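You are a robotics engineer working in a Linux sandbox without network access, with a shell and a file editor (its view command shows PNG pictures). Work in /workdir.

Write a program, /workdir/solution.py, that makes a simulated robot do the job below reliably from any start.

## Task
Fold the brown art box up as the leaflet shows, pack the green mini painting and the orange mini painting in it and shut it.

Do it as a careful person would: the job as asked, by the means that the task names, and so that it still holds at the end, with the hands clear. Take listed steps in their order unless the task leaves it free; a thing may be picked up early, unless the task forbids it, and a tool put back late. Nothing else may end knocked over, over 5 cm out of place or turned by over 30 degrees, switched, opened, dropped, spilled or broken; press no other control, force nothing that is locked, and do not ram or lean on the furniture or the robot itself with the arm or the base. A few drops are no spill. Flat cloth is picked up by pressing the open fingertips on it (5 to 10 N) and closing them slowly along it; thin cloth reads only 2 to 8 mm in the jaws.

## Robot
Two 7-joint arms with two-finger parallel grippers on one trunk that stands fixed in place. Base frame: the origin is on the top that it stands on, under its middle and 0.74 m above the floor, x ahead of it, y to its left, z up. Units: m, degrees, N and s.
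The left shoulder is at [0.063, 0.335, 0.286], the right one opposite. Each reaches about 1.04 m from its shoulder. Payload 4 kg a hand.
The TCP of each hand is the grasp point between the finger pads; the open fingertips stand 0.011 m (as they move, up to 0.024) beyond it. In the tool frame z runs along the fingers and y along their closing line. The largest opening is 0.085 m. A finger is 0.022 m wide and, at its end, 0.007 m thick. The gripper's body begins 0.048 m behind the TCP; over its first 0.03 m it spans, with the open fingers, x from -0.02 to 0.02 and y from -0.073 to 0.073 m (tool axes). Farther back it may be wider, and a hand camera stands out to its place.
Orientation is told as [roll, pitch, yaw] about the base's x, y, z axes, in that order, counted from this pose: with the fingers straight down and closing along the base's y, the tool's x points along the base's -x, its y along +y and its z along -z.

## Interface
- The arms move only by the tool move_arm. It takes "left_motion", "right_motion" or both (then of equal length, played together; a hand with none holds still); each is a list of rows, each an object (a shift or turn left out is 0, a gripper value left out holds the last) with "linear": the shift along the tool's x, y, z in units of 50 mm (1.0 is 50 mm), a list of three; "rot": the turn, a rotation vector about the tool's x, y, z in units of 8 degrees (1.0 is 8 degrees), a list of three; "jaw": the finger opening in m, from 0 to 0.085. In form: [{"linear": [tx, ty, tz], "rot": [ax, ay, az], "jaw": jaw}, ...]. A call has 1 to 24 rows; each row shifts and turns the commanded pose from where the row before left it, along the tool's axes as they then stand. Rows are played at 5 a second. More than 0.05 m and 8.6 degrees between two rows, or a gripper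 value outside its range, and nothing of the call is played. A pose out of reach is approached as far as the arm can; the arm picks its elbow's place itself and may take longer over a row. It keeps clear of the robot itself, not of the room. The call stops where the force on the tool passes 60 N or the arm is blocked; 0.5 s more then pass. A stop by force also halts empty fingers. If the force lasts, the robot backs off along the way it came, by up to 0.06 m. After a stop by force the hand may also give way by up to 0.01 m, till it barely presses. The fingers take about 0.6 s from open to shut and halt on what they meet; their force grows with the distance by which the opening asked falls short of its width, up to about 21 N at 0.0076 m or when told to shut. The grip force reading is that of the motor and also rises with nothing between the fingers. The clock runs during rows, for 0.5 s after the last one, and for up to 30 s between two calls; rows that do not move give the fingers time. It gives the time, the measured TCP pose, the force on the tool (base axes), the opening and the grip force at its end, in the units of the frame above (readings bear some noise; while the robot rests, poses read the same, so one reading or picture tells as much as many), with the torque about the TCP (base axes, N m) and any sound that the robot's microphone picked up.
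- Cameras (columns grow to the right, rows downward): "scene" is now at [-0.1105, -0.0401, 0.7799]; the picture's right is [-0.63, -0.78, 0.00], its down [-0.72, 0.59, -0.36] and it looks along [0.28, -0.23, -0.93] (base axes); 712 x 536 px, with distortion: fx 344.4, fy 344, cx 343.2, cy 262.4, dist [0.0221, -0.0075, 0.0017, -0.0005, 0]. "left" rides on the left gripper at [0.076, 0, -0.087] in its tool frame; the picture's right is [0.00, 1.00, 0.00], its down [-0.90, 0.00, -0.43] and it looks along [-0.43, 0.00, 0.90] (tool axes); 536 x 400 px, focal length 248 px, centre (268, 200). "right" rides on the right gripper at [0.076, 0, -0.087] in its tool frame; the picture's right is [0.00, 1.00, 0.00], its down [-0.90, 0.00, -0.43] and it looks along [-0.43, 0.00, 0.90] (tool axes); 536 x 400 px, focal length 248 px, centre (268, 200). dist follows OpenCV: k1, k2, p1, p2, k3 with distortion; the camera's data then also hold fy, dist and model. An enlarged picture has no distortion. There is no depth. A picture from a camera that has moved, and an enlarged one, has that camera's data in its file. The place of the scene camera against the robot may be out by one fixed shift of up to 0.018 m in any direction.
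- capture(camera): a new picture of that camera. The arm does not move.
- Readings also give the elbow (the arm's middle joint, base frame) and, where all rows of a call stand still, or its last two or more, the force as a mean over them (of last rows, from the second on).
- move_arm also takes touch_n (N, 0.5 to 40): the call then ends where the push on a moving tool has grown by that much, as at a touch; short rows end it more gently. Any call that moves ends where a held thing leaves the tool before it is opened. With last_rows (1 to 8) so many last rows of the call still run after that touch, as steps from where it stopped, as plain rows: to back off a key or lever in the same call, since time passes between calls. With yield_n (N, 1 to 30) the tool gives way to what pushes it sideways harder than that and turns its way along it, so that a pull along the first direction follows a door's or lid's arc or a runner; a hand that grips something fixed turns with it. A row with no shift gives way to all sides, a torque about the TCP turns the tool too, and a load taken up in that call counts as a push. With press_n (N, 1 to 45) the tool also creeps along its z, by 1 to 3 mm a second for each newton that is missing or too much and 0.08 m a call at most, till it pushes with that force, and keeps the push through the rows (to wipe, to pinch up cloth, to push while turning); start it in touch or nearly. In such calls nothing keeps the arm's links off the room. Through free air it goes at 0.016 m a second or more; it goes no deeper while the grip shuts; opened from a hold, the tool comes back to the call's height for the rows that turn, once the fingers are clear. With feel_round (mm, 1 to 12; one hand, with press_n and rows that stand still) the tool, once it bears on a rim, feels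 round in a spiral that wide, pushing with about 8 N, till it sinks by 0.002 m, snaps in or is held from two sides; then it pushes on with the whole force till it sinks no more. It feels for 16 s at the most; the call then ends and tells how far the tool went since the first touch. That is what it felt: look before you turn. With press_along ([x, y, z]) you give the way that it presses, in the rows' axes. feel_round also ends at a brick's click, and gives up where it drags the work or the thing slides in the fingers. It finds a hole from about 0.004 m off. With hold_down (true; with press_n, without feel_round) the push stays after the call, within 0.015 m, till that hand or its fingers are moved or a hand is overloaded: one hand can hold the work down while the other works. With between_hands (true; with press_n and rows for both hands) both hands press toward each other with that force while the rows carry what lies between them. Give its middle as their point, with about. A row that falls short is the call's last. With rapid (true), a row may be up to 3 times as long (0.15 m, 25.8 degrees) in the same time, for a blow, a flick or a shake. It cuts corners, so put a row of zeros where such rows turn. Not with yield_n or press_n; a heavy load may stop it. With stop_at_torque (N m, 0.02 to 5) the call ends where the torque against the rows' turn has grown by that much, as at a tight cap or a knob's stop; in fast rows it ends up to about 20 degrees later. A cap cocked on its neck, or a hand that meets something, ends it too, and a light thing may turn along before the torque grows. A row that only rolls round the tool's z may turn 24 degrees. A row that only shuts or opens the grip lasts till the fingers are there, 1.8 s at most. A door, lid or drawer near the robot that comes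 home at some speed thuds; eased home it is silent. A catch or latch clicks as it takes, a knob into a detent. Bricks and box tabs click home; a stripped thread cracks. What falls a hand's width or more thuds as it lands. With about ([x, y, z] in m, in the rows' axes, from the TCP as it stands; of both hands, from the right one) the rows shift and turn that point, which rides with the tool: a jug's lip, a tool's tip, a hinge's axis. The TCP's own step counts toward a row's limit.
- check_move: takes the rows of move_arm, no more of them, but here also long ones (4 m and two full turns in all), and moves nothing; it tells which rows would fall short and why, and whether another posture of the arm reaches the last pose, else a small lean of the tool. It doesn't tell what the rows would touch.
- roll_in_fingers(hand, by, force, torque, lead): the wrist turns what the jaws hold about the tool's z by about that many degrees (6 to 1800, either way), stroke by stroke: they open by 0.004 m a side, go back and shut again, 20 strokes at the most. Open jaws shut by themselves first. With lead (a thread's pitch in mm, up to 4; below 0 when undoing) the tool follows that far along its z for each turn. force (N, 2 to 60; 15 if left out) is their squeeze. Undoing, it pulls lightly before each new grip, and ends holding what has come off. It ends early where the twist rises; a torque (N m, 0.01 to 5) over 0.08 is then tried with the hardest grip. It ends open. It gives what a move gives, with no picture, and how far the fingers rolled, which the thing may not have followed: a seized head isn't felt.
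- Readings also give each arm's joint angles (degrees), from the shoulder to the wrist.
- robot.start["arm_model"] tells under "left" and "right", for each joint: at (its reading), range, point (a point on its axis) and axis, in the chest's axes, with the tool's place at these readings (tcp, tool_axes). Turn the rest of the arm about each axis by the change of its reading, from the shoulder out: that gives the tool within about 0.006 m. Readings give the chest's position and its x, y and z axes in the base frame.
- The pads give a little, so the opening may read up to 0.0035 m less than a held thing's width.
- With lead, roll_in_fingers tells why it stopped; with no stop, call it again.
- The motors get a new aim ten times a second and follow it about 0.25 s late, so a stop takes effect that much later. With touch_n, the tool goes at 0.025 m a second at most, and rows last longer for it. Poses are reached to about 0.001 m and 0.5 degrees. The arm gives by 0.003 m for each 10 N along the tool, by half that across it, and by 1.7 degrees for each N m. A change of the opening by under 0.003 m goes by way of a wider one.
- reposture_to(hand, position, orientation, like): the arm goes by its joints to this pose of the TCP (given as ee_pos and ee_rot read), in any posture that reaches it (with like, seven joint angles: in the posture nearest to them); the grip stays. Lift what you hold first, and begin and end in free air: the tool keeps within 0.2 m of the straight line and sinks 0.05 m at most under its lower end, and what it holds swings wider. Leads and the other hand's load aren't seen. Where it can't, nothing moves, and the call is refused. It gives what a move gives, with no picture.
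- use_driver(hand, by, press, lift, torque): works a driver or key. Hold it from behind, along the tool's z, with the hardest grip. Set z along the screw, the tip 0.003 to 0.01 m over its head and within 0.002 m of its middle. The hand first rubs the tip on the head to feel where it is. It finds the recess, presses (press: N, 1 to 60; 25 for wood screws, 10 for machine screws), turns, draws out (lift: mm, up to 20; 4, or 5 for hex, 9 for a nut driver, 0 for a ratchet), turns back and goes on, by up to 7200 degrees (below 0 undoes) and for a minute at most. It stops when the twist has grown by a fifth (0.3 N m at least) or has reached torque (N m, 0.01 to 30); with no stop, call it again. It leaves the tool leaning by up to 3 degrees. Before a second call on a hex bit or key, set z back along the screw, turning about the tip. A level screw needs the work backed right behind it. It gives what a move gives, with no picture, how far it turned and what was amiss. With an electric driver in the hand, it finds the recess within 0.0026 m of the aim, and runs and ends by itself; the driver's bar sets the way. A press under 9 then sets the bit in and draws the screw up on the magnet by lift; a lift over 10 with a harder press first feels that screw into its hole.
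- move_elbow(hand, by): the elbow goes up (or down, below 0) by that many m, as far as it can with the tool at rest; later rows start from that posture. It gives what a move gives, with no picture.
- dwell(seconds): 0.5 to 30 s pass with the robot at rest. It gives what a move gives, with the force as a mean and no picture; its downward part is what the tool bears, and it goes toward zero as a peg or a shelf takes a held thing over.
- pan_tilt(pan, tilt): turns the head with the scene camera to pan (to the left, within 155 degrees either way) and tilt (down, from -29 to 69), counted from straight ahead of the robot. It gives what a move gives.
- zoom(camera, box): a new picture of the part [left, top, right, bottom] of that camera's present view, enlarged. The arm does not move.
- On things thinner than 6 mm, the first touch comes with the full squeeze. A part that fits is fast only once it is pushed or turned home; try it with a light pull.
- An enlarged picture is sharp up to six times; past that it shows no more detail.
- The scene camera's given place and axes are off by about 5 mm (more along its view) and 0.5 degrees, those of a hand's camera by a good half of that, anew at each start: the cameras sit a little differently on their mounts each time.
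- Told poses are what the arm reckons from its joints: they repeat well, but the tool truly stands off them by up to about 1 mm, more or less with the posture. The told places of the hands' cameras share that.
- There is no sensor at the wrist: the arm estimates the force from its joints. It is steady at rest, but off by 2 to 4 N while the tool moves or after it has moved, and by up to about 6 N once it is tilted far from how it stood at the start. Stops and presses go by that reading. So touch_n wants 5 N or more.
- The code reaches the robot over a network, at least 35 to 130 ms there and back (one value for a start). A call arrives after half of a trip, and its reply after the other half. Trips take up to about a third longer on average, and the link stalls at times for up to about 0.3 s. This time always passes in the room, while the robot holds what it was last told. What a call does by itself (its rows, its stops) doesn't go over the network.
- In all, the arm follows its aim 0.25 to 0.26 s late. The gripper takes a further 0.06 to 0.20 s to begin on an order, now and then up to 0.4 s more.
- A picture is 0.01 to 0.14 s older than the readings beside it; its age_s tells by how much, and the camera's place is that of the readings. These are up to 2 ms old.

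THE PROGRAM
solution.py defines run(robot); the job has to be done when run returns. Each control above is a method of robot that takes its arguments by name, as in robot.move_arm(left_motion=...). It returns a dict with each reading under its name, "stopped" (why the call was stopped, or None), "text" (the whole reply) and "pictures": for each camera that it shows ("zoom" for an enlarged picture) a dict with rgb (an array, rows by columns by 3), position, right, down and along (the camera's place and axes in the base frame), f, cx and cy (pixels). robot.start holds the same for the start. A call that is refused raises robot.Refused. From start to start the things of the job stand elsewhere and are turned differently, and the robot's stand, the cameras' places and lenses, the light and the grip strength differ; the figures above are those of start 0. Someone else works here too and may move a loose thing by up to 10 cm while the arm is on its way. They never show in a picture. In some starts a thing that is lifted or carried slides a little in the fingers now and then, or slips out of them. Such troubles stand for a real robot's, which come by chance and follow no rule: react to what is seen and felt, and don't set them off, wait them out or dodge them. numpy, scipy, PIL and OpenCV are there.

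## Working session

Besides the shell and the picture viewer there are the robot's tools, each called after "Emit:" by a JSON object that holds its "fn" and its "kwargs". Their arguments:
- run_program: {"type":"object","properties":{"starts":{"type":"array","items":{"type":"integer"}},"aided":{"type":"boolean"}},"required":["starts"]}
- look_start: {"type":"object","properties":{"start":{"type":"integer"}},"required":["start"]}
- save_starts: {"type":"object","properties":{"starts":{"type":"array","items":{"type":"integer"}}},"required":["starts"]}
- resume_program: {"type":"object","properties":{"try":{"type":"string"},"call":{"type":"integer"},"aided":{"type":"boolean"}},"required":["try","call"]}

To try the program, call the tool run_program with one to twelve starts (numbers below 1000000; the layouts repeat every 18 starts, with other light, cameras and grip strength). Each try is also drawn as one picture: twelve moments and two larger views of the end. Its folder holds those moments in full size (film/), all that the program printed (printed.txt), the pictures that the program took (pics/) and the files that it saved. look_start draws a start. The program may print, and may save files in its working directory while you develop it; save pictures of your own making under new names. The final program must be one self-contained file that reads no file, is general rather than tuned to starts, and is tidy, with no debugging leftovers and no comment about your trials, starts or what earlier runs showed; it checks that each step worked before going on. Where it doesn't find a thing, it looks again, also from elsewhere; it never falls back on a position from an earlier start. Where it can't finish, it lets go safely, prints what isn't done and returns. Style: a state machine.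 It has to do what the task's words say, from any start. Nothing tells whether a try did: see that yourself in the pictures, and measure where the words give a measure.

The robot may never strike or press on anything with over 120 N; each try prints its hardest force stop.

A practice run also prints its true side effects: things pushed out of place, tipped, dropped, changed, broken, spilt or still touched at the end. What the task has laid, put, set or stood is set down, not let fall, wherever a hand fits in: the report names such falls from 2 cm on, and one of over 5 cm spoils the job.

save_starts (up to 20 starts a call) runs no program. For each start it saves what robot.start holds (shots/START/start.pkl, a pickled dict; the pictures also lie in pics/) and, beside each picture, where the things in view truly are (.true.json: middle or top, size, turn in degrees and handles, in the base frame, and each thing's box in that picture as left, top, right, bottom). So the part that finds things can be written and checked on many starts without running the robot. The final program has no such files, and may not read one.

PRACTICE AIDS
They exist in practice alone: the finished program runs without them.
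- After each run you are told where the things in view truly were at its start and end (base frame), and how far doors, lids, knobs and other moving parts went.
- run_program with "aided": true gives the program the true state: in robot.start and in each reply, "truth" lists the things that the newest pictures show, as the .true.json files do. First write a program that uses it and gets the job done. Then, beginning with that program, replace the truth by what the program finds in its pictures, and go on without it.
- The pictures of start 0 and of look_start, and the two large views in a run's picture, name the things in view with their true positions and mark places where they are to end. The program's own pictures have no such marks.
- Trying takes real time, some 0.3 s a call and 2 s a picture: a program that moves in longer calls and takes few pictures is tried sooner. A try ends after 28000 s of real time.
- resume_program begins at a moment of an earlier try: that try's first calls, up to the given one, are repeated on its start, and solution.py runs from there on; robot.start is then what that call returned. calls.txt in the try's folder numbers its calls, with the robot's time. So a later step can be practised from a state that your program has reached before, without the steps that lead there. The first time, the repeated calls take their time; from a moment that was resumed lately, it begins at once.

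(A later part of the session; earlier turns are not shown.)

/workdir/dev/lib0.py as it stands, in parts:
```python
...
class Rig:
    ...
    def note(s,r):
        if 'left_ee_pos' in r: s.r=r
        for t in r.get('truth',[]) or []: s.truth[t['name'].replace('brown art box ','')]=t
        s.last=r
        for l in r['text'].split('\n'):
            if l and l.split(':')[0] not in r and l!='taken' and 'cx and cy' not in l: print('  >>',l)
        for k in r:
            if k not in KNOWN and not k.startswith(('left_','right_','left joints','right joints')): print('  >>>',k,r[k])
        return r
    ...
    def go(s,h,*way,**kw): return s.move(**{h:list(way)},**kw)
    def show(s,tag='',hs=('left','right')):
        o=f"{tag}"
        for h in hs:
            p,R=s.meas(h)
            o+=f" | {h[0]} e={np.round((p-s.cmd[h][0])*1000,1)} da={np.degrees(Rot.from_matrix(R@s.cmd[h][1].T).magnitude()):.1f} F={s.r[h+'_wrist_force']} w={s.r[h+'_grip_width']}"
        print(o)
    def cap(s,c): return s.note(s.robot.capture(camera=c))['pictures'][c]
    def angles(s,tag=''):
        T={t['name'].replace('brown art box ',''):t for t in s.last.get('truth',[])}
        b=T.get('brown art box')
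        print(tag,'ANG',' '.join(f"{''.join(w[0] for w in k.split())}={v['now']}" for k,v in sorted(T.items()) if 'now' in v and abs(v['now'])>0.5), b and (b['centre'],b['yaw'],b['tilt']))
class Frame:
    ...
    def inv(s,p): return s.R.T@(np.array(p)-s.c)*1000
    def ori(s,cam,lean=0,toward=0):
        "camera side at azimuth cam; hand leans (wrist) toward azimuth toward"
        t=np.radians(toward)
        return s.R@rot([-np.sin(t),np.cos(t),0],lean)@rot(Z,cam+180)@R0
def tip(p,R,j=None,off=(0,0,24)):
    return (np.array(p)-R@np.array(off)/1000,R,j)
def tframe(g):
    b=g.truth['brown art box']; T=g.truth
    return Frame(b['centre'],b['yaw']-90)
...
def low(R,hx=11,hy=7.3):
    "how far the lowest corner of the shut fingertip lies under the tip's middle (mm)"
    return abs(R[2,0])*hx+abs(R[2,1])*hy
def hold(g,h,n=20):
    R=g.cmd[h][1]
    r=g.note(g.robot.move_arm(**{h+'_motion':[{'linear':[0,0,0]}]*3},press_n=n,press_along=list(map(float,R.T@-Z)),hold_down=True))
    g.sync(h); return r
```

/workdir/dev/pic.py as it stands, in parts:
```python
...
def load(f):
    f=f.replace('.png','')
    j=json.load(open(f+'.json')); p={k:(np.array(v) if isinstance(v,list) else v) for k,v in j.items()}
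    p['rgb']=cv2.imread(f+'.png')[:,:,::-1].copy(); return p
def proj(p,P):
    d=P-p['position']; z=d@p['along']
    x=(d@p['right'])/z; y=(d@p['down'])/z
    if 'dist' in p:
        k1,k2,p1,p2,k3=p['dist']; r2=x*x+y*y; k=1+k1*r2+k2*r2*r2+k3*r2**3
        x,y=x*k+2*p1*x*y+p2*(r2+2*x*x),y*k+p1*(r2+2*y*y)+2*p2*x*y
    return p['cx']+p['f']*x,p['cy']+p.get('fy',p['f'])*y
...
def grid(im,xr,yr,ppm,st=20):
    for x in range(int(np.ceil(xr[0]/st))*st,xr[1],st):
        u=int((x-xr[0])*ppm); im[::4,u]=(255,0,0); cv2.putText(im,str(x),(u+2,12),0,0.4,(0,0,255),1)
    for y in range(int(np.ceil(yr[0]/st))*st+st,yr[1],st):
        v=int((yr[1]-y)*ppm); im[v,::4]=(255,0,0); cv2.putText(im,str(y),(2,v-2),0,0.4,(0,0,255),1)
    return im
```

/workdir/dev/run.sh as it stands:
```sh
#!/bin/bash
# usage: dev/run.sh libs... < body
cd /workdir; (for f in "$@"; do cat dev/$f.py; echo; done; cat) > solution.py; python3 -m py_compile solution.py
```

```bash
cd /workdir; python3 - <<'E'
import sys,glob; sys.path.insert(0,'/workdir/dev')
from pic import *
d=sorted(glob.glob('/workdir/runs/*'))[-1]
o=[]
for f in sorted(glob.glob(d+'/pics/*zoom.png')):
    p=load(f); ppm=3
    xs=np.arange(-90,110,1/ppm); zs=np.arange(230,-40,-1/ppm); gx,gz=np.meshgrid(xs,zs)
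    P=np.stack([0.42+gx/1000,gx*0-0.2,0.15+gz/1000],-1); u,v=proj(p,P)
    im=cv2.remap(p['rgb'],u.astype(np.float32),v.astype(np.float32),cv2.INTER_CUBIC)[:,:,::-1].copy()
    im=(255*(im/255.)**0.6).astype(np.uint8)
    o.append(grid(im,(-90,110),(-40,230),ppm))
cv2.imwrite('/tmp/a.png',np.hstack(o))
E
```

```text
(no output)
```

View /tmp/a.png

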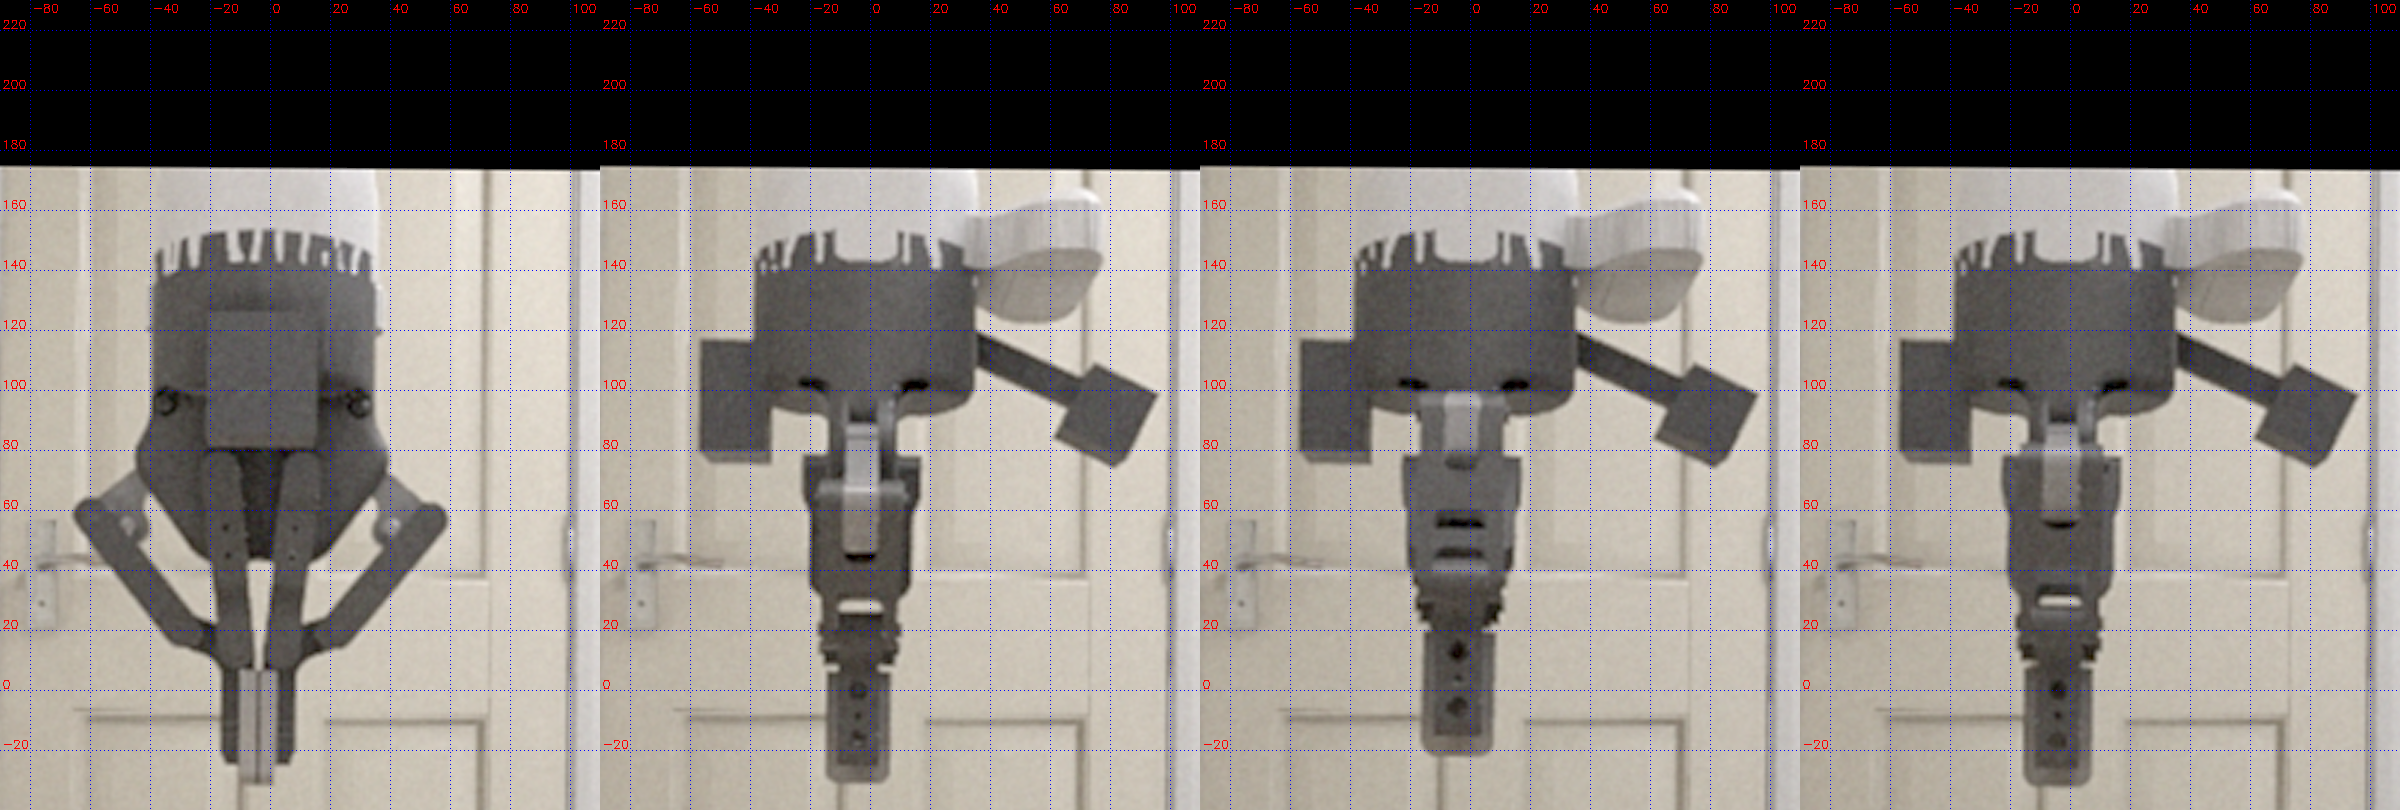

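```bash
cd /workdir; sed -i 's/ and not k.startswith((/ and "cx and cy" not in k and not k.startswith((/' dev/lib0.py; dev/run.sh lib0 <<'E'
def run(robot):
    g=Rig(robot); B=Frame([0.261,-0.121],-1.1)
    R=B.ori(-100,10,-100); zr=3+low(R)
    g.go('right',tip(B.p(20,-25,20),g.cmd['right'][1]),tip(B.p(10,-60,20),R),tip(B.p(10,-60,zr+2),R)); hold(g,'right',25)
    L=B.ori(90)
    def ear(a,r=38,z=14):
        u=np.array([np.cos(np.radians(a)),-np.sin(np.radians(a))]); n=np.array([-u[1],u[0]])
        q=np.array([63.3,79])+r*u+n*(1.5+11*abs(n[1])+7*abs(n[0]))
        return tip(B.p(q[0],q[1],z),L)
    g.go('left',tip(B.p(0,130,30),L),ear(-40))
    for a in(45,90,120,140,160):
        g.go('left',*[ear(b) for b in list(range(-30 if a==45 else 10,a,10))+[a]]); g.show(a,['left']); g.cap('left'); g.angles()
        g.go('left',*[ear(b) for b in list(range(0,a,10))[::-1]]); g.cap('left'); g.angles('   back')
    g.go('left',tip(B.p(100,100,100),L));g.cap('left'); g.angles('   up')
E
```

```text
(no output)
```

Emit:
{"fn": "resume_program", "kwargs": {"try": "011_start10", "call": 64, "aided": true}}

```text
start 10: the program crashed; ended at 91 s after 1 calls; force stops 0; side effects: none; picture: runs/013_start10/film.png
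truly, at the start (base frame, m): brown art box middle [0.206, -0.118, 0.002], turned 89.0 degrees; green mini painting middle [0.229, -0.307, 0.008], turned 177.0 degrees; brown art box inside top [0.204, -0.118, 0.003], turned 89.0 degrees; orange mini painting middle [0.141, 0.145, 0.008], turned 171.0 degrees; brown art box right front ear middle [0.298, -0.022, 0.002], turned to -0.0 degrees (shut 90.0, open 0.0); brown art box inner wall middle [0.344, -0.121, 0.002], turned to 0.0 degrees (shut 90.0, open 0.0); brown art box wall top middle [0.319, -0.12, 0.002], turned to -0.0 degrees (shut 90.0, open 0.0); brown art box front wall middle [0.294, -0.12, 0.002], turned to -0.0 degrees (shut 90.0, open 0.0); brown art box right side middle [0.208, -0.02, 0.002], turned to 0.0 degrees (shut 90.0, open 0.0); brown art box left front ear middle [0.295, -0.218, 0.002], turned to -0.0 degrees (shut 90.0, open 0.0); brown art box left side middle [0.204, -0.216, 0.002], turned to 0.0 degrees (shut 90.0, open 0.0); brown art box right back ear middle [0.12, -0.019, 0.002], turned to 0.0 degrees (shut 90.0, open 0.0); brown art box back wall middle [0.118, -0.116, 0.002], turned to -0.0 degrees (shut 90.0, open 0.0); brown art box left back ear middle [0.117, -0.214, 0.002], turned to 0.0 degrees (shut 90.0, open 0.0); brown art box right lid wing middle [0.034, -0.027, 0.002], turned to 0.0 degrees (shut 90.0, open 0.0); brown art box lid middle [0.035, -0.115, 0.002], turned to -0.0 degrees (shut 90.0, open 0.0)
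truly, at the end (base frame, m): brown art box middle [0.261, -0.121, 0.002], turned 89.0 degrees; green mini painting middle [0.229, -0.307, 0.008], turned 177.0 degrees; brown art box inside top [0.259, -0.121, 0.003], turned 89.0 degrees; orange mini painting middle [0.141, 0.145, 0.008], turned 171.0 degrees; brown art box right side middle [0.262, -0.042, 0.023], turned to 83.1 degrees (shut 90.0, open 0.0); brown art box left side middle [0.259, -0.219, 0.002], turned to 0.2 degrees (shut 90.0, open 0.0); brown art box right back ear middle [0.179, -0.028, 0.021], turned to -33.3 degrees (shut 90.0, open 0.0); brown art box right front ear middle [0.348, -0.029, 0.021], turned to -33.3 degrees (shut 90.0, open 0.0); brown art box left front ear middle [0.35, -0.221, 0.002], turned to 0.0 degrees (shut 90.0, open 0.0); brown art box front wall middle [0.349, -0.123, 0.002], turned to 0.0 degrees (shut 90.0, open 0.0); brown art box left back ear middle [0.172, -0.218, 0.002], turned to 0.3 degrees (shut 90.0, open 0.0); brown art box back wall middle [0.173, -0.12, 0.002], turned to 0.1 degrees (shut 90.0, open 0.0); brown art box wall top middle [0.374, -0.123, 0.002], turned to 0.2 degrees (shut 90.0, open 0.0); brown art box inner wall middle [0.399, -0.123, 0.002], turned to 0.0 degrees (shut 90.0, open 0.0); brown art box right lid wing middle [0.088, -0.031, 0.002], turned to 0.0 degrees (shut 90.0, open 0.0); brown art box left lid wing middle [0.086, -0.206, 0.002], turned to 0.1 degrees (shut 90.0, open 0.0)
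truly, parts that move: brown art box right front ear turns from 90 (shut) to 0 (open) degrees: -0 at the start, -43.5 to -0 on the way, -33.3 at the end; brown art box inner wall turns from 90 (shut) to 0 (open) degrees: 0 at the start, 0 to 0.1 on the way, 0 at the end; brown art box wall top turns from 90 (shut) to 0 (open) degrees: -0 at the start, -0 to 0.2 on the way, 0.2 at the end; brown art box front wall turns from 90 (shut) to 0 (open) degrees: -0 at the start, -0 to -0 on the way, 0 at the end; brown art box right side turns from 90 (shut) to 0 (open) degrees: 0 at the start, 0 to 152 on the way, 83.1 at the end; brown art box left front ear turns from 90 (shut) to 0 (open) degrees: -0 at the start, -0 to -0 on the way, 0 at the end; brown art box left side turns from 90 (shut) to 0 (open) degrees: 0 at the start, 0 to 0.2 on the way, 0.2 at the end; brown art box right back ear turns from 90 (shut) to 0 (open) degrees: 0 at the start, -43.4 to 0.2 on the way, -33.3 at the end
  >>> right hand out of reach, approached as far as the arm can row 6 (row 6: joint 4 at its end (1 is at the shoulder); short by 0.004 m and 3.0 degrees)
STOPPED None
Traceback (most recent call last):
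  File "solution.py", line 104, in run
    g.go('right',tip(B.p(20,-25,20),g.cmd['right'][1]),tip(B.p(10,-60,20),R),tip(B.p(10,-60,zr+2),R)); hold(g,'right',25)
    ~~~~^^^^^^^^^^^^^^^^^^^^^^^^^^^^^^^^^^^^^^^^^^^^^^^^^^^^^^^^^^^^^^^^^^^^^^^^^^^^^^^^^^^^^^^^^^^^^
  File "solution.py", line 56, in go
    def go(s,h,*way,**kw): return s.move(**{h:list(way)},**kw)
                                  ~~~~~~^^^^^^^^^^^^^^^^^^^^^^
  File "solution.py", line 52, in move
    if 'touch_n' not in kw and not soft: raise RuntimeError('stopped')
                                         ^^^^^^^^^^^^^^^^^^^^^^^^^^^^^
RuntimeError: stopped
```

```bash
cd /workdir; sed -i 's/R=B.ori(-100,10,-100)/R=B.ori(-90,8,-10)/' solution.py
```

```text
(no output)
```

Emit:
{"fn": "resume_program", "kwargs": {"try": "011_start10", "call": 64, "aided": true}}

```text
start 10: the program ran to its end; ended at 125 s after 25 calls; force stops 0; side effects: art box is still touched; picture: runs/014_start10/film.png
truly, at the start (base frame, m): brown art box middle [0.206, -0.118, 0.002], turned 89.0 degrees; green mini painting middle [0.229, -0.307, 0.008], turned 177.0 degrees; brown art box inside top [0.204, -0.118, 0.003], turned 89.0 degrees; orange mini painting middle [0.141, 0.145, 0.008], turned 171.0 degrees; brown art box right front ear middle [0.298, -0.022, 0.002], turned to -0.0 degrees (shut 90.0, open 0.0); brown art box inner wall middle [0.344, -0.121, 0.002], turned to 0.0 degrees (shut 90.0, open 0.0); brown art box wall top middle [0.319, -0.12, 0.002], turned to -0.0 degrees (shut 90.0, open 0.0); brown art box front wall middle [0.294, -0.12, 0.002], turned to -0.0 degrees (shut 90.0, open 0.0); brown art box right side middle [0.208, -0.02, 0.002], turned to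 0.0 degrees (shut 90.0, open 0.0); brown art box left front ear middle [0.295, -0.218, 0.002], turned to -0.0 degrees (shut 90.0, open 0.0); brown art box left side middle [0.204, -0.216, 0.002], turned to 0.0 degrees (shut 90.0, open 0.0); brown art box right back ear middle [0.12, -0.019, 0.002], turned to 0.0 degrees (shut 90.0, open 0.0); brown art box back wall middle [0.118, -0.116, 0.002], turned to -0.0 degrees (shut 90.0, open 0.0); brown art box left back ear middle [0.117, -0.214, 0.002], turned to 0.0 degrees (shut 90.0, open 0.0); brown art box right lid wing middle [0.034, -0.027, 0.002], turned to 0.0 degrees (shut 90.0, open 0.0); brown art box lid middle [0.035, -0.115, 0.002], turned to -0.0 degrees (shut 90.0, open 0.0)
truly, at the end (base frame, m): brown art box middle [0.259, -0.12, 0.002], turned 90.0 degrees; green mini painting middle [0.229, -0.307, 0.008], turned 177.0 degrees; brown art box inside top [0.257, -0.12, 0.003], turned 90.0 degrees; orange mini painting middle [0.141, 0.145, 0.008], turned 171.0 degrees; brown art box left side middle [0.258, -0.218, 0.002], turned to 0.2 degrees (shut 90.0, open 0.0); brown art box left front ear middle [0.349, -0.219, 0.002], turned to 0.0 degrees (shut 90.0, open 0.0); brown art box front wall middle [0.347, -0.121, 0.002], turned to 0.1 degrees (shut 90.0, open 0.0); brown art box left back ear middle [0.171, -0.217, 0.002], turned to 0.3 degrees (shut 90.0, open 0.0); brown art box right front ear middle [0.33, -0.066, 0.027], turned to 74.1 degrees (shut 90.0, open 0.0); brown art box wall top middle [0.372, -0.121, 0.002], turned to 0.2 degrees (shut 90.0, open 0.0); brown art box back wall middle [0.171, -0.119, 0.002], turned to 0.1 degrees (shut 90.0, open 0.0); brown art box right side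 middle [0.26, -0.04, 0.023], turned to 80.0 degrees (shut 90.0, open 0.0); brown art box inner wall middle [0.397, -0.121, 0.002], turned to 0.0 degrees (shut 90.0, open 0.0); brown art box right back ear middle [0.176, -0.026, 0.02], turned to -32.8 degrees (shut 90.0, open 0.0); brown art box left lid wing middle [0.084, -0.207, 0.002], turned to 0.1 degrees (shut 90.0, open 0.0); brown art box lid middle [0.088, -0.119, 0.002], turned to -0.1 degrees (shut 90.0, open 0.0)
truly, parts that move: brown art box right front ear turns from 90 (shut) to 0 (open) degrees: -0 at the start, -33.3 to 144.8 on the way, 74.1 at the end; brown art box inner wall turns from 90 (shut) to 0 (open) degrees: 0 at the start, 0 to 0 on the way, 0 at the end; brown art box wall top turns from 90 (shut) to 0 (open) degrees: -0 at the start, -0 to 0.2 on the way, 0.2 at the end; brown art box front wall turns from 90 (shut) to 0 (open) degrees: -0 at the start, -0 to 0.1 on the way, 0.1 at the end; brown art box right side turns from 90 (shut) to 0 (open) degrees: 0 at the start, 0 to 90.4 on the way, 80 at the end; brown art box left front ear turns from 90 (shut) to 0 (open) degrees: -0 at the start, -0 to -0 on the way, 0 at the end; brown art box left side turns from 90 (shut) to 0 (open) degrees: 0 at the start, 0 to 0.2 on the way, 0.2 at the end; brown art box right back ear turns from 90 (shut) to 0 (open) degrees: 0 at the start, -33.3 to 0 on the way, -32.8 at the end
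45 | l e=[1.  0.9 0.2] da=0.1 F=[0.1, 0.6, 2.3] w=0.0
 ANG rbe=-33.3 rfe=41.1 rs=89.9 ([0.261, -0.121, 0.002], 89.0, 0)
   back ANG rbe=-33.3 rfe=5.9 rs=83.3 ([0.261, -0.121, 0.002], 89.0, 0)
90 | l e=[ 0.5  0.3 -0.3] da=0.1 F=[0.0, 1.0, 1.6] w=0.0
 ANG rbe=-33.3 rfe=99.8 rs=90.3 ([0.261, -0.121, 0.002], 89.0, 0)
   back ANG rbe=-33.3 rfe=48.9 rs=83.4 ([0.261, -0.121, 0.002], 89.0, 0)
120 | l e=[2.5 0.7 0.7] da=0.5 F=[2.6, 0.7, 0.5] w=0.0
 ANG rbe=-33.3 rfe=121.1 rs=83.7 ([0.261, -0.121, 0.002], 89.0, 0)
   back ANG rbe=-33.3 rfe=60.8 rs=80.1 ([0.261, -0.121, 0.002], 89.0, 0)
140 | l e=[ 7.4 -0.9  0.6] da=2.0 F=[9.2, -4.8, 0.2] w=0.0
 ANG rbe=-33.2 rfe=131.5 rs=80.0 ([0.261, -0.121, 0.002], 89.0, 0)
   back ANG rbe=-33.2 rfe=67.2 rs=80.0 ([0.261, -0.121, 0.002], 89.0, 0)
160 | l e=[10.1 -3.   1.6] da=3.3 F=[15.9, -9.0, -1.3] w=0.0
 ANG rbe=-32.9 rfe=144.8 rs=80.0 ([0.259, -0.12, 0.002], 90.0, 0)
   back ANG rbe=-32.8 rfe=74.1 rs=80.0 ([0.259, -0.12, 0.002], 90.0, 0)
   up ANG rbe=-32.8 rfe=74.1 rs=80.0 ([0.259, -0.12, 0.002], 90.0, 0)
```

```bash
cd /workdir; dev/run.sh lib0 <<'E'
def run(robot):
    g=Rig(robot); B=Frame([0.261,-0.121],-1.1)
    R=B.ori(-70,20,-30); zr=3+low(R)
    g.go('right',tip(B.p(20,-25,20),g.cmd['right'][1]),tip(B.p(40,-65,20),R),tip(B.p(40,-65,zr+2),R)); hold(g,'right',20)
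    L=B.ori(90,10,90)
    def ear(a,r=38,z=14):
        u=np.array([np.cos(np.radians(a)),-np.sin(np.radians(a))]); n=np.array([-u[1],u[0]])
        q=np.array([63.3,79])+r*u+n*(1.5+11*abs(n[1])+7*abs(n[0]))
        return tip(B.p(q[0],q[1],z),L)
    g.go('left',tip(B.p(0,130,30),L),ear(-40))
    for k,(a,t) in enumerate(((100,0),(100,0),(100,0),(100,30),(140,0),(140,30),(160,0),(170,0),(180,0))):
        g.go('left',*[ear(b) for b in list(range(-30 if k==0 else 30,a,10))+[a]])
        if t: g.note(robot.dwell(seconds=t))
        g.show((a,t)); g.cap('left'); g.angles()
        g.go('left',*[ear(b) for b in list(range(20,a,10))[::-1]]); g.cap('left'); g.angles('   back')
E
```

```text
(no output)
```

Emit:
{"fn": "resume_program", "kwargs": {"try": "011_start10", "call": 64, "aided": true}}

```text
start 10: the program ran to its end; ended at 207 s after 41 calls; force stops 0; side effects: art box is still touched; picture: runs/015_start10/film.png
truly, at the start (base frame, m): brown art box middle [0.206, -0.118, 0.002], turned 89.0 degrees; green mini painting middle [0.229, -0.307, 0.008], turned 177.0 degrees; brown art box inside top [0.204, -0.118, 0.003], turned 89.0 degrees; orange mini painting middle [0.141, 0.145, 0.008], turned 171.0 degrees; brown art box right front ear middle [0.298, -0.022, 0.002], turned to -0.0 degrees (shut 90.0, open 0.0); brown art box inner wall middle [0.344, -0.121, 0.002], turned to 0.0 degrees (shut 90.0, open 0.0); brown art box wall top middle [0.319, -0.12, 0.002], turned to -0.0 degrees (shut 90.0, open 0.0); brown art box front wall middle [0.294, -0.12, 0.002], turned to -0.0 degrees (shut 90.0, open 0.0); brown art box right side middle [0.208, -0.02, 0.002], turned to 0.0 degrees (shut 90.0, open 0.0); brown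 art box left front ear middle [0.295, -0.218, 0.002], turned to -0.0 degrees (shut 90.0, open 0.0); brown art box left side middle [0.204, -0.216, 0.002], turned to 0.0 degrees (shut 90.0, open 0.0); brown art box right back ear middle [0.12, -0.019, 0.002], turned to 0.0 degrees (shut 90.0, open 0.0); brown art box back wall middle [0.118, -0.116, 0.002], turned to -0.0 degrees (shut 90.0, open 0.0); brown art box left back ear middle [0.117, -0.214, 0.002], turned to 0.0 degrees (shut 90.0, open 0.0); brown art box right lid wing middle [0.034, -0.027, 0.002], turned to 0.0 degrees (shut 90.0, open 0.0); brown art box lid middle [0.035, -0.115, 0.002], turned to -0.0 degrees (shut 90.0, open 0.0)
truly, at the end (base frame, m): brown art box middle [0.261, -0.122, 0.002], turned 89.0 degrees; green mini painting middle [0.229, -0.307, 0.008], turned 177.0 degrees; brown art box inside top [0.259, -0.122, 0.003], turned 89.0 degrees; orange mini painting middle [0.141, 0.145, 0.008], turned 171.0 degrees; brown art box right front ear middle [0.322, -0.068, 0.028], turned to 96.5 degrees (shut 90.0, open 0.0); brown art box left front ear middle [0.35, -0.221, 0.002], turned to 0.1 degrees (shut 90.0, open 0.0); brown art box left side middle [0.26, -0.22, 0.002], turned to 1.0 degrees (shut 90.0, open 0.0); brown art box front wall middle [0.349, -0.123, 0.002], turned to 0.2 degrees (shut 90.0, open 0.0); brown art box wall top middle [0.374, -0.123, 0.002], turned to 0.2 degrees (shut 90.0, open 0.0); brown art box inner wall middle [0.399, -0.123, 0.002], turned to 0.0 degrees (shut 90.0, open 0.0); brown art box right side middle [0.262, -0.041, 0.023], turned to 79.2 degrees (shut 90.0, open 0.0); brown art box left back ear middle [0.172, -0.218, 0.002], turned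 to 0.2 degrees (shut 90.0, open 0.0); brown art box back wall middle [0.173, -0.12, 0.002], turned to 0.0 degrees (shut 90.0, open 0.0); brown art box right back ear middle [0.179, -0.027, 0.02], turned to -33.1 degrees (shut 90.0, open 0.0); brown art box left lid wing middle [0.086, -0.207, 0.002], turned to 0.1 degrees (shut 90.0, open 0.0); brown art box lid middle [0.09, -0.119, 0.002], turned to -0.0 degrees (shut 90.0, open 0.0)
truly, parts that move: brown art box right front ear turns from 90 (shut) to 0 (open) degrees: -0 at the start, -33.3 to 172 on the way, 96.5 at the end; brown art box inner wall turns from 90 (shut) to 0 (open) degrees: 0 at the start, 0 to 0 on the way, 0 at the end; brown art box wall top turns from 90 (shut) to 0 (open) degrees: -0 at the start, -0 to 0.2 on the way, 0.2 at the end; brown art box front wall turns from 90 (shut) to 0 (open) degrees: -0 at the start, -0 to 0.2 on the way, 0.2 at the end; brown art box right side turns from 90 (shut) to 0 (open) degrees: 0 at the start, 0 to 88.2 on the way, 79.2 at the end; brown art box left front ear turns from 90 (shut) to 0 (open) degrees: -0 at the start, -0 to 0.1 on the way, 0.1 at the end; brown art box left side turns from 90 (shut) to 0 (open) degrees: 0 at the start, 0 to 1 on the way, 1 at the end; brown art box right back ear turns from 90 (shut) to 0 (open) degrees: 0 at the start, -33.5 to 0 on the way, -33.1 at the end
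(100, 0) | l e=[ 0.8  0.1 -0. ] da=0.3 F=[-1.5, -0.6, 1.5] w=0.0 | r e=[0.1 0.  0. ] da=0.0 F=[-2.0, 2.1, 20.4] w=0.0
 ANG rbe=-33.3 rfe=110.7 rs=88.2 ([0.261, -0.121, 0.002], 89.0, 0)
   back ANG rbe=-33.3 rfe=55.5 rs=81.7 ([0.261, -0.121, 0.002], 89.0, 0)
(100, 0) | l e=[ 0.7  0.6 -0.1] da=0.3 F=[-0.9, 0.1, 0.8] w=0.0 | r e=[0.1 0.  0. ] da=0.0 F=[-1.9, 2.0, 20.6] w=0.0
 ANG rbe=-33.3 rfe=110.1 rs=83.3 ([0.261, -0.121, 0.002], 89.0, 0)
   back ANG rbe=-33.3 rfe=57.6 rs=79.9 ([0.261, -0.121, 0.002], 89.0, 0)
(100, 0) | l e=[ 0.7  0.1 -0.1] da=0.3 F=[0.8, -0.4, 2.1] w=0.0 | r e=[0.1 0.  0. ] da=0.0 F=[-1.7, 1.9, 20.4] w=0.0
 ANG rbe=-33.3 rfe=108.8 rs=81.6 ([0.261, -0.121, 0.002], 89.0, 0)
   back ANG rbe=-33.3 rfe=59.1 rs=79.8 ([0.261, -0.121, 0.002], 89.0, 0)
(100, 30) | l e=[ 0.6  0.7 -0.2] da=0.3 F=[-1.0, -0.8, 2.0] w=0.0 | r e=[ 0.3 -0.1  0. ] da=0.0 F=[-1.7, 1.7, 20.0] w=0.0
 ANG rbe=-33.2 rfe=109.5 rs=81.5 ([0.261, -0.122, 0.002], 89.0, 0)
   back ANG rbe=-33.2 rfe=63.8 rs=79.8 ([0.261, -0.122, 0.002], 89.0, 0)
(140, 0) | l e=[ 0.  -0.1 -0. ] da=0.3 F=[-0.1, -1.4, 1.3] w=0.0 | r e=[ 0.3 -0.1  0. ] da=0.0 F=[-1.7, 1.4, 20.0] w=0.0
 ANG rbe=-33.2 rfe=141.6 rs=79.7 ([0.261, -0.122, 0.002], 89.0, 0)
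   back ANG rbe=-33.2 rfe=71.8 rs=79.5 ([0.261, -0.122, 0.002], 89.0, 0)
(140, 30) | l e=[ 0.8  0.5 -0.4] da=0.3 F=[-2.0, -0.4, 0.8] w=0.0 | r e=[ 0.5 -0.2  0. ] da=0.0 F=[-1.3, 0.9, 19.7] w=0.0
 ANG rbe=-33.1 rfe=141.7 rs=79.7 ([0.261, -0.122, 0.002], 89.0, 0)
   back ANG rbe=-33.0 rfe=84.6 rs=79.7 ([0.261, -0.122, 0.002], 89.0, 0)
(160, 0) | l e=[ 0.2  0.7 -0.4] da=0.3 F=[-0.9, -1.3, 1.1] w=0.0 | r e=[ 0.5 -0.2  0. ] da=0.0 F=[-0.8, 0.8, 19.9] w=0.0
 ANG rbe=-33.0 rfe=161.9 rs=79.7 ([0.261, -0.122, 0.002], 89.0, 0)
   back ANG rbe=-33.0 rfe=88.7 rs=79.6 ([0.261, -0.122, 0.002], 89.0, 0)
(170, 0) | l e=[ 0.6 -0.1 -0.4] da=0.3 F=[-0.8, -2.1, 1.3] w=0.0 | r e=[ 0.5 -0.2 -0.1] da=0.0 F=[-0.8, 0.8, 20.0] w=0.0
 ANG rbe=-33.0 rfe=170.9 rs=79.7 ([0.261, -0.122, 0.002], 89.0, 0)
   back ANG rbe=-33.0 rfe=93.0 rs=79.7 ([0.261, -0.122, 0.002], 89.0, 0)
(180, 0) | l e=[ 2.6 -4.8  2.7] da=1.1 F=[-0.2, -7.3, 1.9] w=0.0 | r e=[ 0.5 -0.2  0. ] da=0.1 F=[-0.8, 0.9, 20.0] w=0.0
 ANG ls=1.0 rbe=-33.5 rfe=172.0 rs=74.1 ([0.261, -0.122, 0.003], 89.0, 1)
   back ANG ls=1.0 rbe=-33.1 rfe=96.5 rs=79.2 ([0.261, -0.122, 0.002], 89.0, 0)
```

```bash
cd /workdir; dev/run.sh lib0 <<'E'
import time
def run(robot):
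    g=Rig(robot); B=Frame([0.261,-0.121],-1.1)
    L=B.ori(90,15,90)
    lead=lambda y,z: tip(B.p(0,y,z),L,None,(-11,0,24))
    arc=lambda a,r:lead(76.5+r*np.cos(np.radians(a)),1.5+r*np.sin(np.radians(a)))
    g.go('left',lead(125,25))
    for a,t in((137,0),(137,5),(137,10),(137,15),(137,30),(137,30),(137,60),(145,15),(145,30)):
        g.go('left',*[arc(b,35) for b in list(range(40,a,10))+[a]]); t0=time.time()
        for k in range(int(np.ceil(t/30))): g.note(robot.dwell(seconds=min(t,30)))
        g.show((a,t,round(time.time()-t0,1)),['left']); g.cap('left'); g.angles()
        g.go('left',*[arc(b,35) for b in list(range(40,a,10))[::-1]]); g.cap('left'); g.angles('   back')
    g.note(robot.dwell(seconds=30)); g.cap('left'); g.angles('dwell')
E
```

```text
(no output)
```

Emit:
{"fn": "resume_program", "kwargs": {"try": "010_start10", "call": 33, "aided": true}}

```text
start 10: the program ran to its end; ended at 326 s after 48 calls; force stops 0; side effects: art box is still touched; picture: runs/016_start10/film.png
truly, at the start (base frame, m): brown art box middle [0.206, -0.118, 0.002], turned 89.0 degrees; green mini painting middle [0.229, -0.307, 0.008], turned 177.0 degrees; brown art box inside top [0.204, -0.118, 0.003], turned 89.0 degrees; orange mini painting middle [0.141, 0.145, 0.008], turned 171.0 degrees; brown art box right front ear middle [0.298, -0.022, 0.002], turned to -0.0 degrees (shut 90.0, open 0.0); brown art box inner wall middle [0.344, -0.121, 0.002], turned to 0.0 degrees (shut 90.0, open 0.0); brown art box wall top middle [0.319, -0.12, 0.002], turned to -0.0 degrees (shut 90.0, open 0.0); brown art box front wall middle [0.294, -0.12, 0.002], turned to -0.0 degrees (shut 90.0, open 0.0); brown art box right side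 middle [0.208, -0.02, 0.002], turned to 0.0 degrees (shut 90.0, open 0.0); brown art box left front ear middle [0.295, -0.218, 0.002], turned to -0.0 degrees (shut 90.0, open 0.0); brown art box left side middle [0.204, -0.216, 0.002], turned to 0.0 degrees (shut 90.0, open 0.0); brown art box right back ear middle [0.12, -0.019, 0.002], turned to 0.0 degrees (shut 90.0, open 0.0); brown art box back wall middle [0.118, -0.116, 0.002], turned to -0.0 degrees (shut 90.0, open 0.0); brown art box left back ear middle [0.117, -0.214, 0.002], turned to 0.0 degrees (shut 90.0, open 0.0); brown art box right lid wing middle [0.034, -0.027, 0.002], turned to 0.0 degrees (shut 90.0, open 0.0); brown art box lid middle [0.035, -0.115, 0.002], turned to -0.0 degrees (shut 90.0, open 0.0)
truly, at the end (base frame, m): brown art box middle [0.261, -0.121, 0.002], turned 89.0 degrees; green mini painting middle [0.229, -0.307, 0.008], turned 177.0 degrees; brown art box inside top [0.26, -0.121, 0.003], turned 89.0 degrees; orange mini painting middle [0.141, 0.145, 0.008], turned 171.0 degrees; brown art box right side middle [0.262, -0.043, 0.023], turned to 85.6 degrees (shut 90.0, open 0.0); brown art box front wall middle [0.35, -0.122, 0.002], turned to 0.1 degrees (shut 90.0, open 0.0); brown art box left side middle [0.26, -0.22, 0.002], turned to 0.3 degrees (shut 90.0, open 0.0); brown art box right back ear middle [0.175, -0.038, 0.023], turned to -8.9 degrees (shut 90.0, open 0.0); brown art box wall top middle [0.375, -0.123, 0.002], turned to 0.1 degrees (shut 90.0, open 0.0); brown art box right front ear middle [0.352, -0.04, 0.023], turned to -8.9 degrees (shut 90.0, open 0.0); brown art box left front ear middle [0.351, -0.22, 0.002], turned to 0.0 degrees (shut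 90.0, open 0.0); brown art box back wall middle [0.173, -0.12, 0.002], turned to 0.1 degrees (shut 90.0, open 0.0); brown art box inner wall middle [0.399, -0.123, 0.002], turned to 0.0 degrees (shut 90.0, open 0.0); brown art box left back ear middle [0.173, -0.218, 0.002], turned to 0.3 degrees (shut 90.0, open 0.0); brown art box right lid wing middle [0.088, -0.031, 0.002], turned to -0.0 degrees (shut 90.0, open 0.0); brown art box lid middle [0.09, -0.119, 0.002], turned to -0.1 degrees (shut 90.0, open 0.0)
truly, parts that move: brown art box right front ear turns from 90 (shut) to 0 (open) degrees: -0 at the start, -21.3 to -0 on the way, -8.9 at the end; brown art box inner wall turns from 90 (shut) to 0 (open) degrees: 0 at the start, 0 to 0.1 on the way, 0 at the end; brown art box wall top turns from 90 (shut) to 0 (open) degrees: -0 at the start, -0 to 0.2 on the way, 0.1 at the end; brown art box front wall turns from 90 (shut) to 0 (open) degrees: -0 at the start, -0 to 0.1 on the way, 0.1 at the end; brown art box right side turns from 90 (shut) to 0 (open) degrees: 0 at the start, 0 to 143.5 on the way, 85.6 at the end; brown art box left front ear turns from 90 (shut) to 0 (open) degrees: -0 at the start, -0 to -0 on the way, 0 at the end; brown art box left side turns from 90 (shut) to 0 (open) degrees: 0 at the start, 0 to 0.3 on the way, 0.3 at the end; brown art box right back ear turns from 90 (shut) to 0 (open) degrees: 0 at the start, -21.3 to 0.2 on the way, -8.9 at the end
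(137, 0, 0.0) | l e=[-0.2  1.2  1.4] da=0.4 F=[-0.7, 6.0, 4.3] w=0.0
 ANG rbe=-2.4 rfe=-2.4 rs=135.9 ([0.261, -0.121, 0.002], 89.0, 0)
   back ANG rbe=-1.1 rfe=-1.1 rs=69.0 ([0.261, -0.121, 0.002], 89.0, 0)
(137, 5, 7.8) | l e=[-0.1  0.8  0.5] da=0.4 F=[-0.1, 4.3, 5.1] w=0.0
 ANG rbe=-5.9 rfe=-6.0 rs=137.2 ([0.261, -0.121, 0.002], 89.0, 0)
   back ANG rbe=-0.8 rfe=-0.8 rs=80.2 ([0.261, -0.121, 0.002], 89.0, 0)
(137, 10, 14.6) | l e=[-0.   1.   0.8] da=0.4 F=[-1.3, 5.6, 5.3] w=0.0
 ANG rbe=-4.9 rfe=-4.9 rs=136.8 ([0.261, -0.121, 0.002], 89.0, 0)
   back ANG rbe=-1.1 rfe=-1.1 rs=81.2 ([0.261, -0.121, 0.002], 89.0, 0)
(137, 15, 18.1) | l e=[-0.4  0.9  1. ] da=0.4 F=[-0.8, 3.3, 4.8] w=0.0
 ANG rbe=-4.7 rfe=-4.8 rs=136.7 ([0.261, -0.121, 0.002], 89.0, 0)
   back ANG rbe=-1.0 rfe=-1.0 rs=81.2 ([0.261, -0.121, 0.002], 89.0, 0)
(137, 30, 37.4) | l e=[-0.4  0.8  0.7] da=0.4 F=[-2.4, 4.3, 5.0] w=0.0
 ANG rbe=-5.2 rfe=-5.2 rs=136.9 ([0.261, -0.121, 0.002], 89.0, 0)
   back ANG rbe=-0.9 rfe=-0.8 rs=81.4 ([0.261, -0.121, 0.002], 89.0, 0)
(137, 30, 38.3) | l e=[-0.4  1.   0.4] da=0.4 F=[-0.4, 4.6, 3.4] w=0.0
 ANG rbe=-4.7 rfe=-4.7 rs=136.6 ([0.261, -0.121, 0.002], 89.0, 0)
   back ANG rbe=-0.9 rfe=-0.9 rs=81.4 ([0.261, -0.121, 0.002], 89.0, 0)
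(137, 60, 75.0) | l e=[-0.2  1.   0.6] da=0.4 F=[-2.2, 3.6, 4.9] w=0.0
 ANG rbe=-4.9 rfe=-4.9 rs=136.7 ([0.261, -0.121, 0.002], 89.0, 0)
   back ANG rbe=-0.9 rfe=-0.9 rs=81.4 ([0.261, -0.121, 0.002], 89.0, 0)
(145, 15, 25.0) | l e=[-0.2  1.   1.2] da=0.4 F=[-1.1, 6.7, 5.3] w=0.0
 ANG rbe=-21.3 rfe=-21.3 rs=143.5 ([0.261, -0.122, 0.001], 89.0, 0)
   back ANG rbe=-8.8 rfe=-8.8 rs=85.6 ([0.261, -0.122, 0.002], 89.0, 0)
(145, 30, 54.5) | l e=[0.1 0.9 1.5] da=0.4 F=[0.3, 5.6, 5.5] w=0.0
 ANG rbe=-20.4 rfe=-20.4 rs=143.1 ([0.261, -0.122, 0.001], 89.0, 0)
   back ANG rbe=-8.9 rfe=-8.9 rs=85.6 ([0.261, -0.122, 0.002], 89.0, 0)
dwell ANG rbe=-8.9 rfe=-8.9 rs=85.6 ([0.261, -0.121, 0.002], 89.0, 0)
```

```bash
cd /workdir; dev/run.sh lib0 <<'E'
def run(robot):
    g=Rig(robot); B=Frame([0.261,-0.120],-1.1)
    R=B.ori(-80)
    g.go('left',([0.3,0.15,0.2],g.cmd['left'][1]))
    for dz,d,st,a in((1.5,(40,0),0.01,0),(4,(0,40),0.01,0),(8,(0,-40),0.01,0),(4,(0,40),0.003,0),(4,(0,-40),0.02,0),(4,(0,0),0.01,15),(4,(0,0),0.01,-15),(4,(20,0),0.01,0)):
        R=B.ori(-80)
        g.go('right',(B.p(20,0,40),R,0.085),(B.p(20,0,13.7-dz),R)); g.show((dz,d,st,a),['right'])
        g.go('right',(B.p(20+d[0],d[1],13.7-dz),B.ori(-80+a)),step=st,ang=3); g.show('  ',['right'])
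        g.go('right',(B.p(20+d[0],d[1],60),B.ori(-80+a))); g.cap('right'); b=g.truth['brown art box']; print('   moved',B.inv(b['centre']).round(),b['yaw']); B=tframe(g)
E
```

```text
(no output)
```

Emit:
{"fn": "resume_program", "kwargs": {"try": "005_start10", "call": 12, "aided": true}}

```text
start 10: the program ran to its end; ended at 59 s after 33 calls; force stops 0; side effects: none; picture: runs/017_start10/film.png
truly, at the start (base frame, m): brown art box middle [0.206, -0.118, 0.002], turned 89.0 degrees; green mini painting middle [0.229, -0.307, 0.008], turned 177.0 degrees; brown art box inside top [0.204, -0.118, 0.003], turned 89.0 degrees; orange mini painting middle [0.141, 0.145, 0.008], turned 171.0 degrees; brown art box right front ear middle [0.298, -0.022, 0.002], turned to -0.0 degrees (shut 90.0, open 0.0); brown art box inner wall middle [0.344, -0.121, 0.002], turned to 0.0 degrees (shut 90.0, open 0.0); brown art box wall top middle [0.319, -0.12, 0.002], turned to -0.0 degrees (shut 90.0, open 0.0); brown art box front wall middle [0.294, -0.12, 0.002], turned to -0.0 degrees (shut 90.0, open 0.0); brown art box right side middle [0.208, -0.02, 0.002], turned to 0.0 degrees (shut 90.0, open 0.0); brown art box left front ear middle [0.295, -0.218, 0.002], turned to -0.0 degrees (shut 90.0, open 0.0); brown art box left side middle [0.204, -0.216, 0.002], turned to 0.0 degrees (shut 90.0, open 0.0); brown art box right back ear middle [0.12, -0.019, 0.002], turned to 0.0 degrees (shut 90.0, open 0.0); brown art box back wall middle [0.118, -0.116, 0.002], turned to -0.0 degrees (shut 90.0, open 0.0); brown art box left back ear middle [0.117, -0.214, 0.002], turned to 0.0 degrees (shut 90.0, open 0.0); brown art box right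 lid wing middle [0.034, -0.027, 0.002], turned to 0.0 degrees (shut 90.0, open 0.0); brown art box lid middle [0.035, -0.115, 0.002], turned to -0.0 degrees (shut 90.0, open 0.0)
truly, at the end (base frame, m): brown art box middle [0.298, -0.12, 0.002], turned 88.0 degrees; green mini painting middle [0.229, -0.307, 0.008], turned 177.0 degrees; brown art box inside top [0.297, -0.12, 0.003], turned 88.0 degrees; orange mini painting middle [0.141, 0.145, 0.008], turned 171.0 degrees; brown art box front wall middle [0.387, -0.123, 0.002], turned to 0.1 degrees (shut 90.0, open 0.0); brown art box wall top middle [0.412, -0.123, 0.002], turned to 0.2 degrees (shut 90.0, open 0.0); brown art box right side middle [0.301, -0.022, 0.002], turned to 0.7 degrees (shut 90.0, open 0.0); brown art box left side middle [0.295, -0.218, 0.002], turned to 0.5 degrees (shut 90.0, open 0.0); brown art box inner wall middle [0.436, -0.124, 0.002], turned to 0.1 degrees (shut 90.0, open 0.0); brown art box right front ear middle [0.392, -0.025, 0.002], turned to 0.3 degrees (shut 90.0, open 0.0); brown art box back wall middle [0.21, -0.117, 0.002], turned to 0.0 degrees (shut 90.0, open 0.0); brown art box left front ear middle [0.386, -0.221, 0.002], turned to 0.3 degrees (shut 90.0, open 0.0); brown art box right back ear middle [0.214, -0.02, 0.002], turned to 0.3 degrees (shut 90.0, open 0.0); brown art box left back ear middle [0.208, -0.215, 0.002], turned to 0.4 degrees (shut 90.0, open 0.0); brown art box lid middle [0.127, -0.115, 0.002], turned to -0.1 degrees (shut 90.0, open 0.0); brown art box right lid wing middle [0.127, -0.027, 0.002], turned to 0.0 degrees (shut 90.0, open 0.0)
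truly, parts that move: brown art box right front ear turns from 90 (shut) to 0 (open) degrees: -0 at the start, -0 to 0.3 on the way, 0.3 at the end; brown art box inner wall turns from 90 (shut) to 0 (open) degrees: 0 at the start, 0 to 0.1 on the way, 0.1 at the end; brown art box wall top turns from 90 (shut) to 0 (open) degrees: -0 at the start, -0 to 0.2 on the way, 0.2 at the end; brown art box front wall turns from 90 (shut) to 0 (open) degrees: -0 at the start, -0 to 0.5 on the way, 0.1 at the end; brown art box right side turns from 90 (shut) to 0 (open) degrees: 0 at the start, 0 to 0.7 on the way, 0.7 at the end; brown art box left front ear turns from 90 (shut) to 0 (open) degrees: -0 at the start, -0 to 0.3 on the way, 0.3 at the end; brown art box left side turns from 90 (shut) to 0 (open) degrees: 0 at the start, 0 to 0.5 on the way, 0.5 at the end; brown art box right back ear turns from 90 (shut) to 0 (open) degrees: 0 at the start, 0 to 0.3 on the way, 0.3 at the end
(1.5, (40, 0), 0.01, 0) | r e=[0.  0.9 1.4] da=0.1 F=[-0.9, -2.2, 7.3] w=0.0856
   | r e=[-1.   0.6  1. ] da=0.4 F=[-2.9, -0.3, 5.7] w=0.0861
   moved [18. -2.  2.] 89.0
(4, (0, 40), 0.01, 0) | r e=[0.1 0.2 3.5] da=0.2 F=[-0.7, -1.6, 12.9] w=0.0861
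   | r e=[-0.3 -0.8  2.8] da=0.3 F=[-1.4, -4.6, 9.7] w=0.0873
   moved [-2. 31.  2.] 90.0
(8, (0, -40), 0.01, 0) | r e=[0.1 0.6 7.2] da=0.2 F=[-1.9, -2.5, 25.6] w=0.0861
   | r e=[1.8 5.1 5.4] da=0.4 F=[-0.7, 6.2, 17.2] w=0.0879
   moved [  6. -31.   2.] 89.0
(4, (0, 40), 0.003, 0) | r e=[0.5 0.8 3.5] da=0.2 F=[-0.8, -3.3, 15.3] w=0.0856
   | r e=[ 0.  -1.2  2.6] da=0.2 F=[-0.9, -4.6, 10.6] w=0.0873
   moved [-1. 34.  2.] 90.0
(4, (0, -40), 0.02, 0) | r e=[-0.2  0.7  3.8] da=0.2 F=[-1.7, -2.0, 13.9] w=0.0856
   | r e=[-0.1  3.6  3.4] da=0.6 F=[-2.4, 5.6, 11.9] w=0.0864
   moved [  2. -31.   2.] 88.0
(4, (0, 0), 0.01, 15) | r e=[0.2 1.3 3.7] da=0.4 F=[-1.7, -1.1, 14.7] w=0.0856
   | r e=[0.1 1.4 3.1] da=0.5 F=[-2.3, 0.8, 13.1] w=0.0864
   moved [1. 0. 2.] 88.0
(4, (0, 0), 0.01, -15) | r e=[0.2 0.6 3.5] da=0.4 F=[-1.2, -0.4, 13.9] w=0.0861
   | r e=[0.9 2.3 2.8] da=0.5 F=[0.7, -0.9, 13.0] w=0.0873
   moved [0. 0. 2.] 88.0
(4, (20, 0), 0.01, 0) | r e=[0.  0.6 3.8] da=0.3 F=[-0.6, -0.4, 18.4] w=0.0861
   | r e=[-2.9  0.8  3.2] da=0.9 F=[-6.5, -0.1, 15.2] w=0.0864
   moved [11. -1.  2.] 88.0
```

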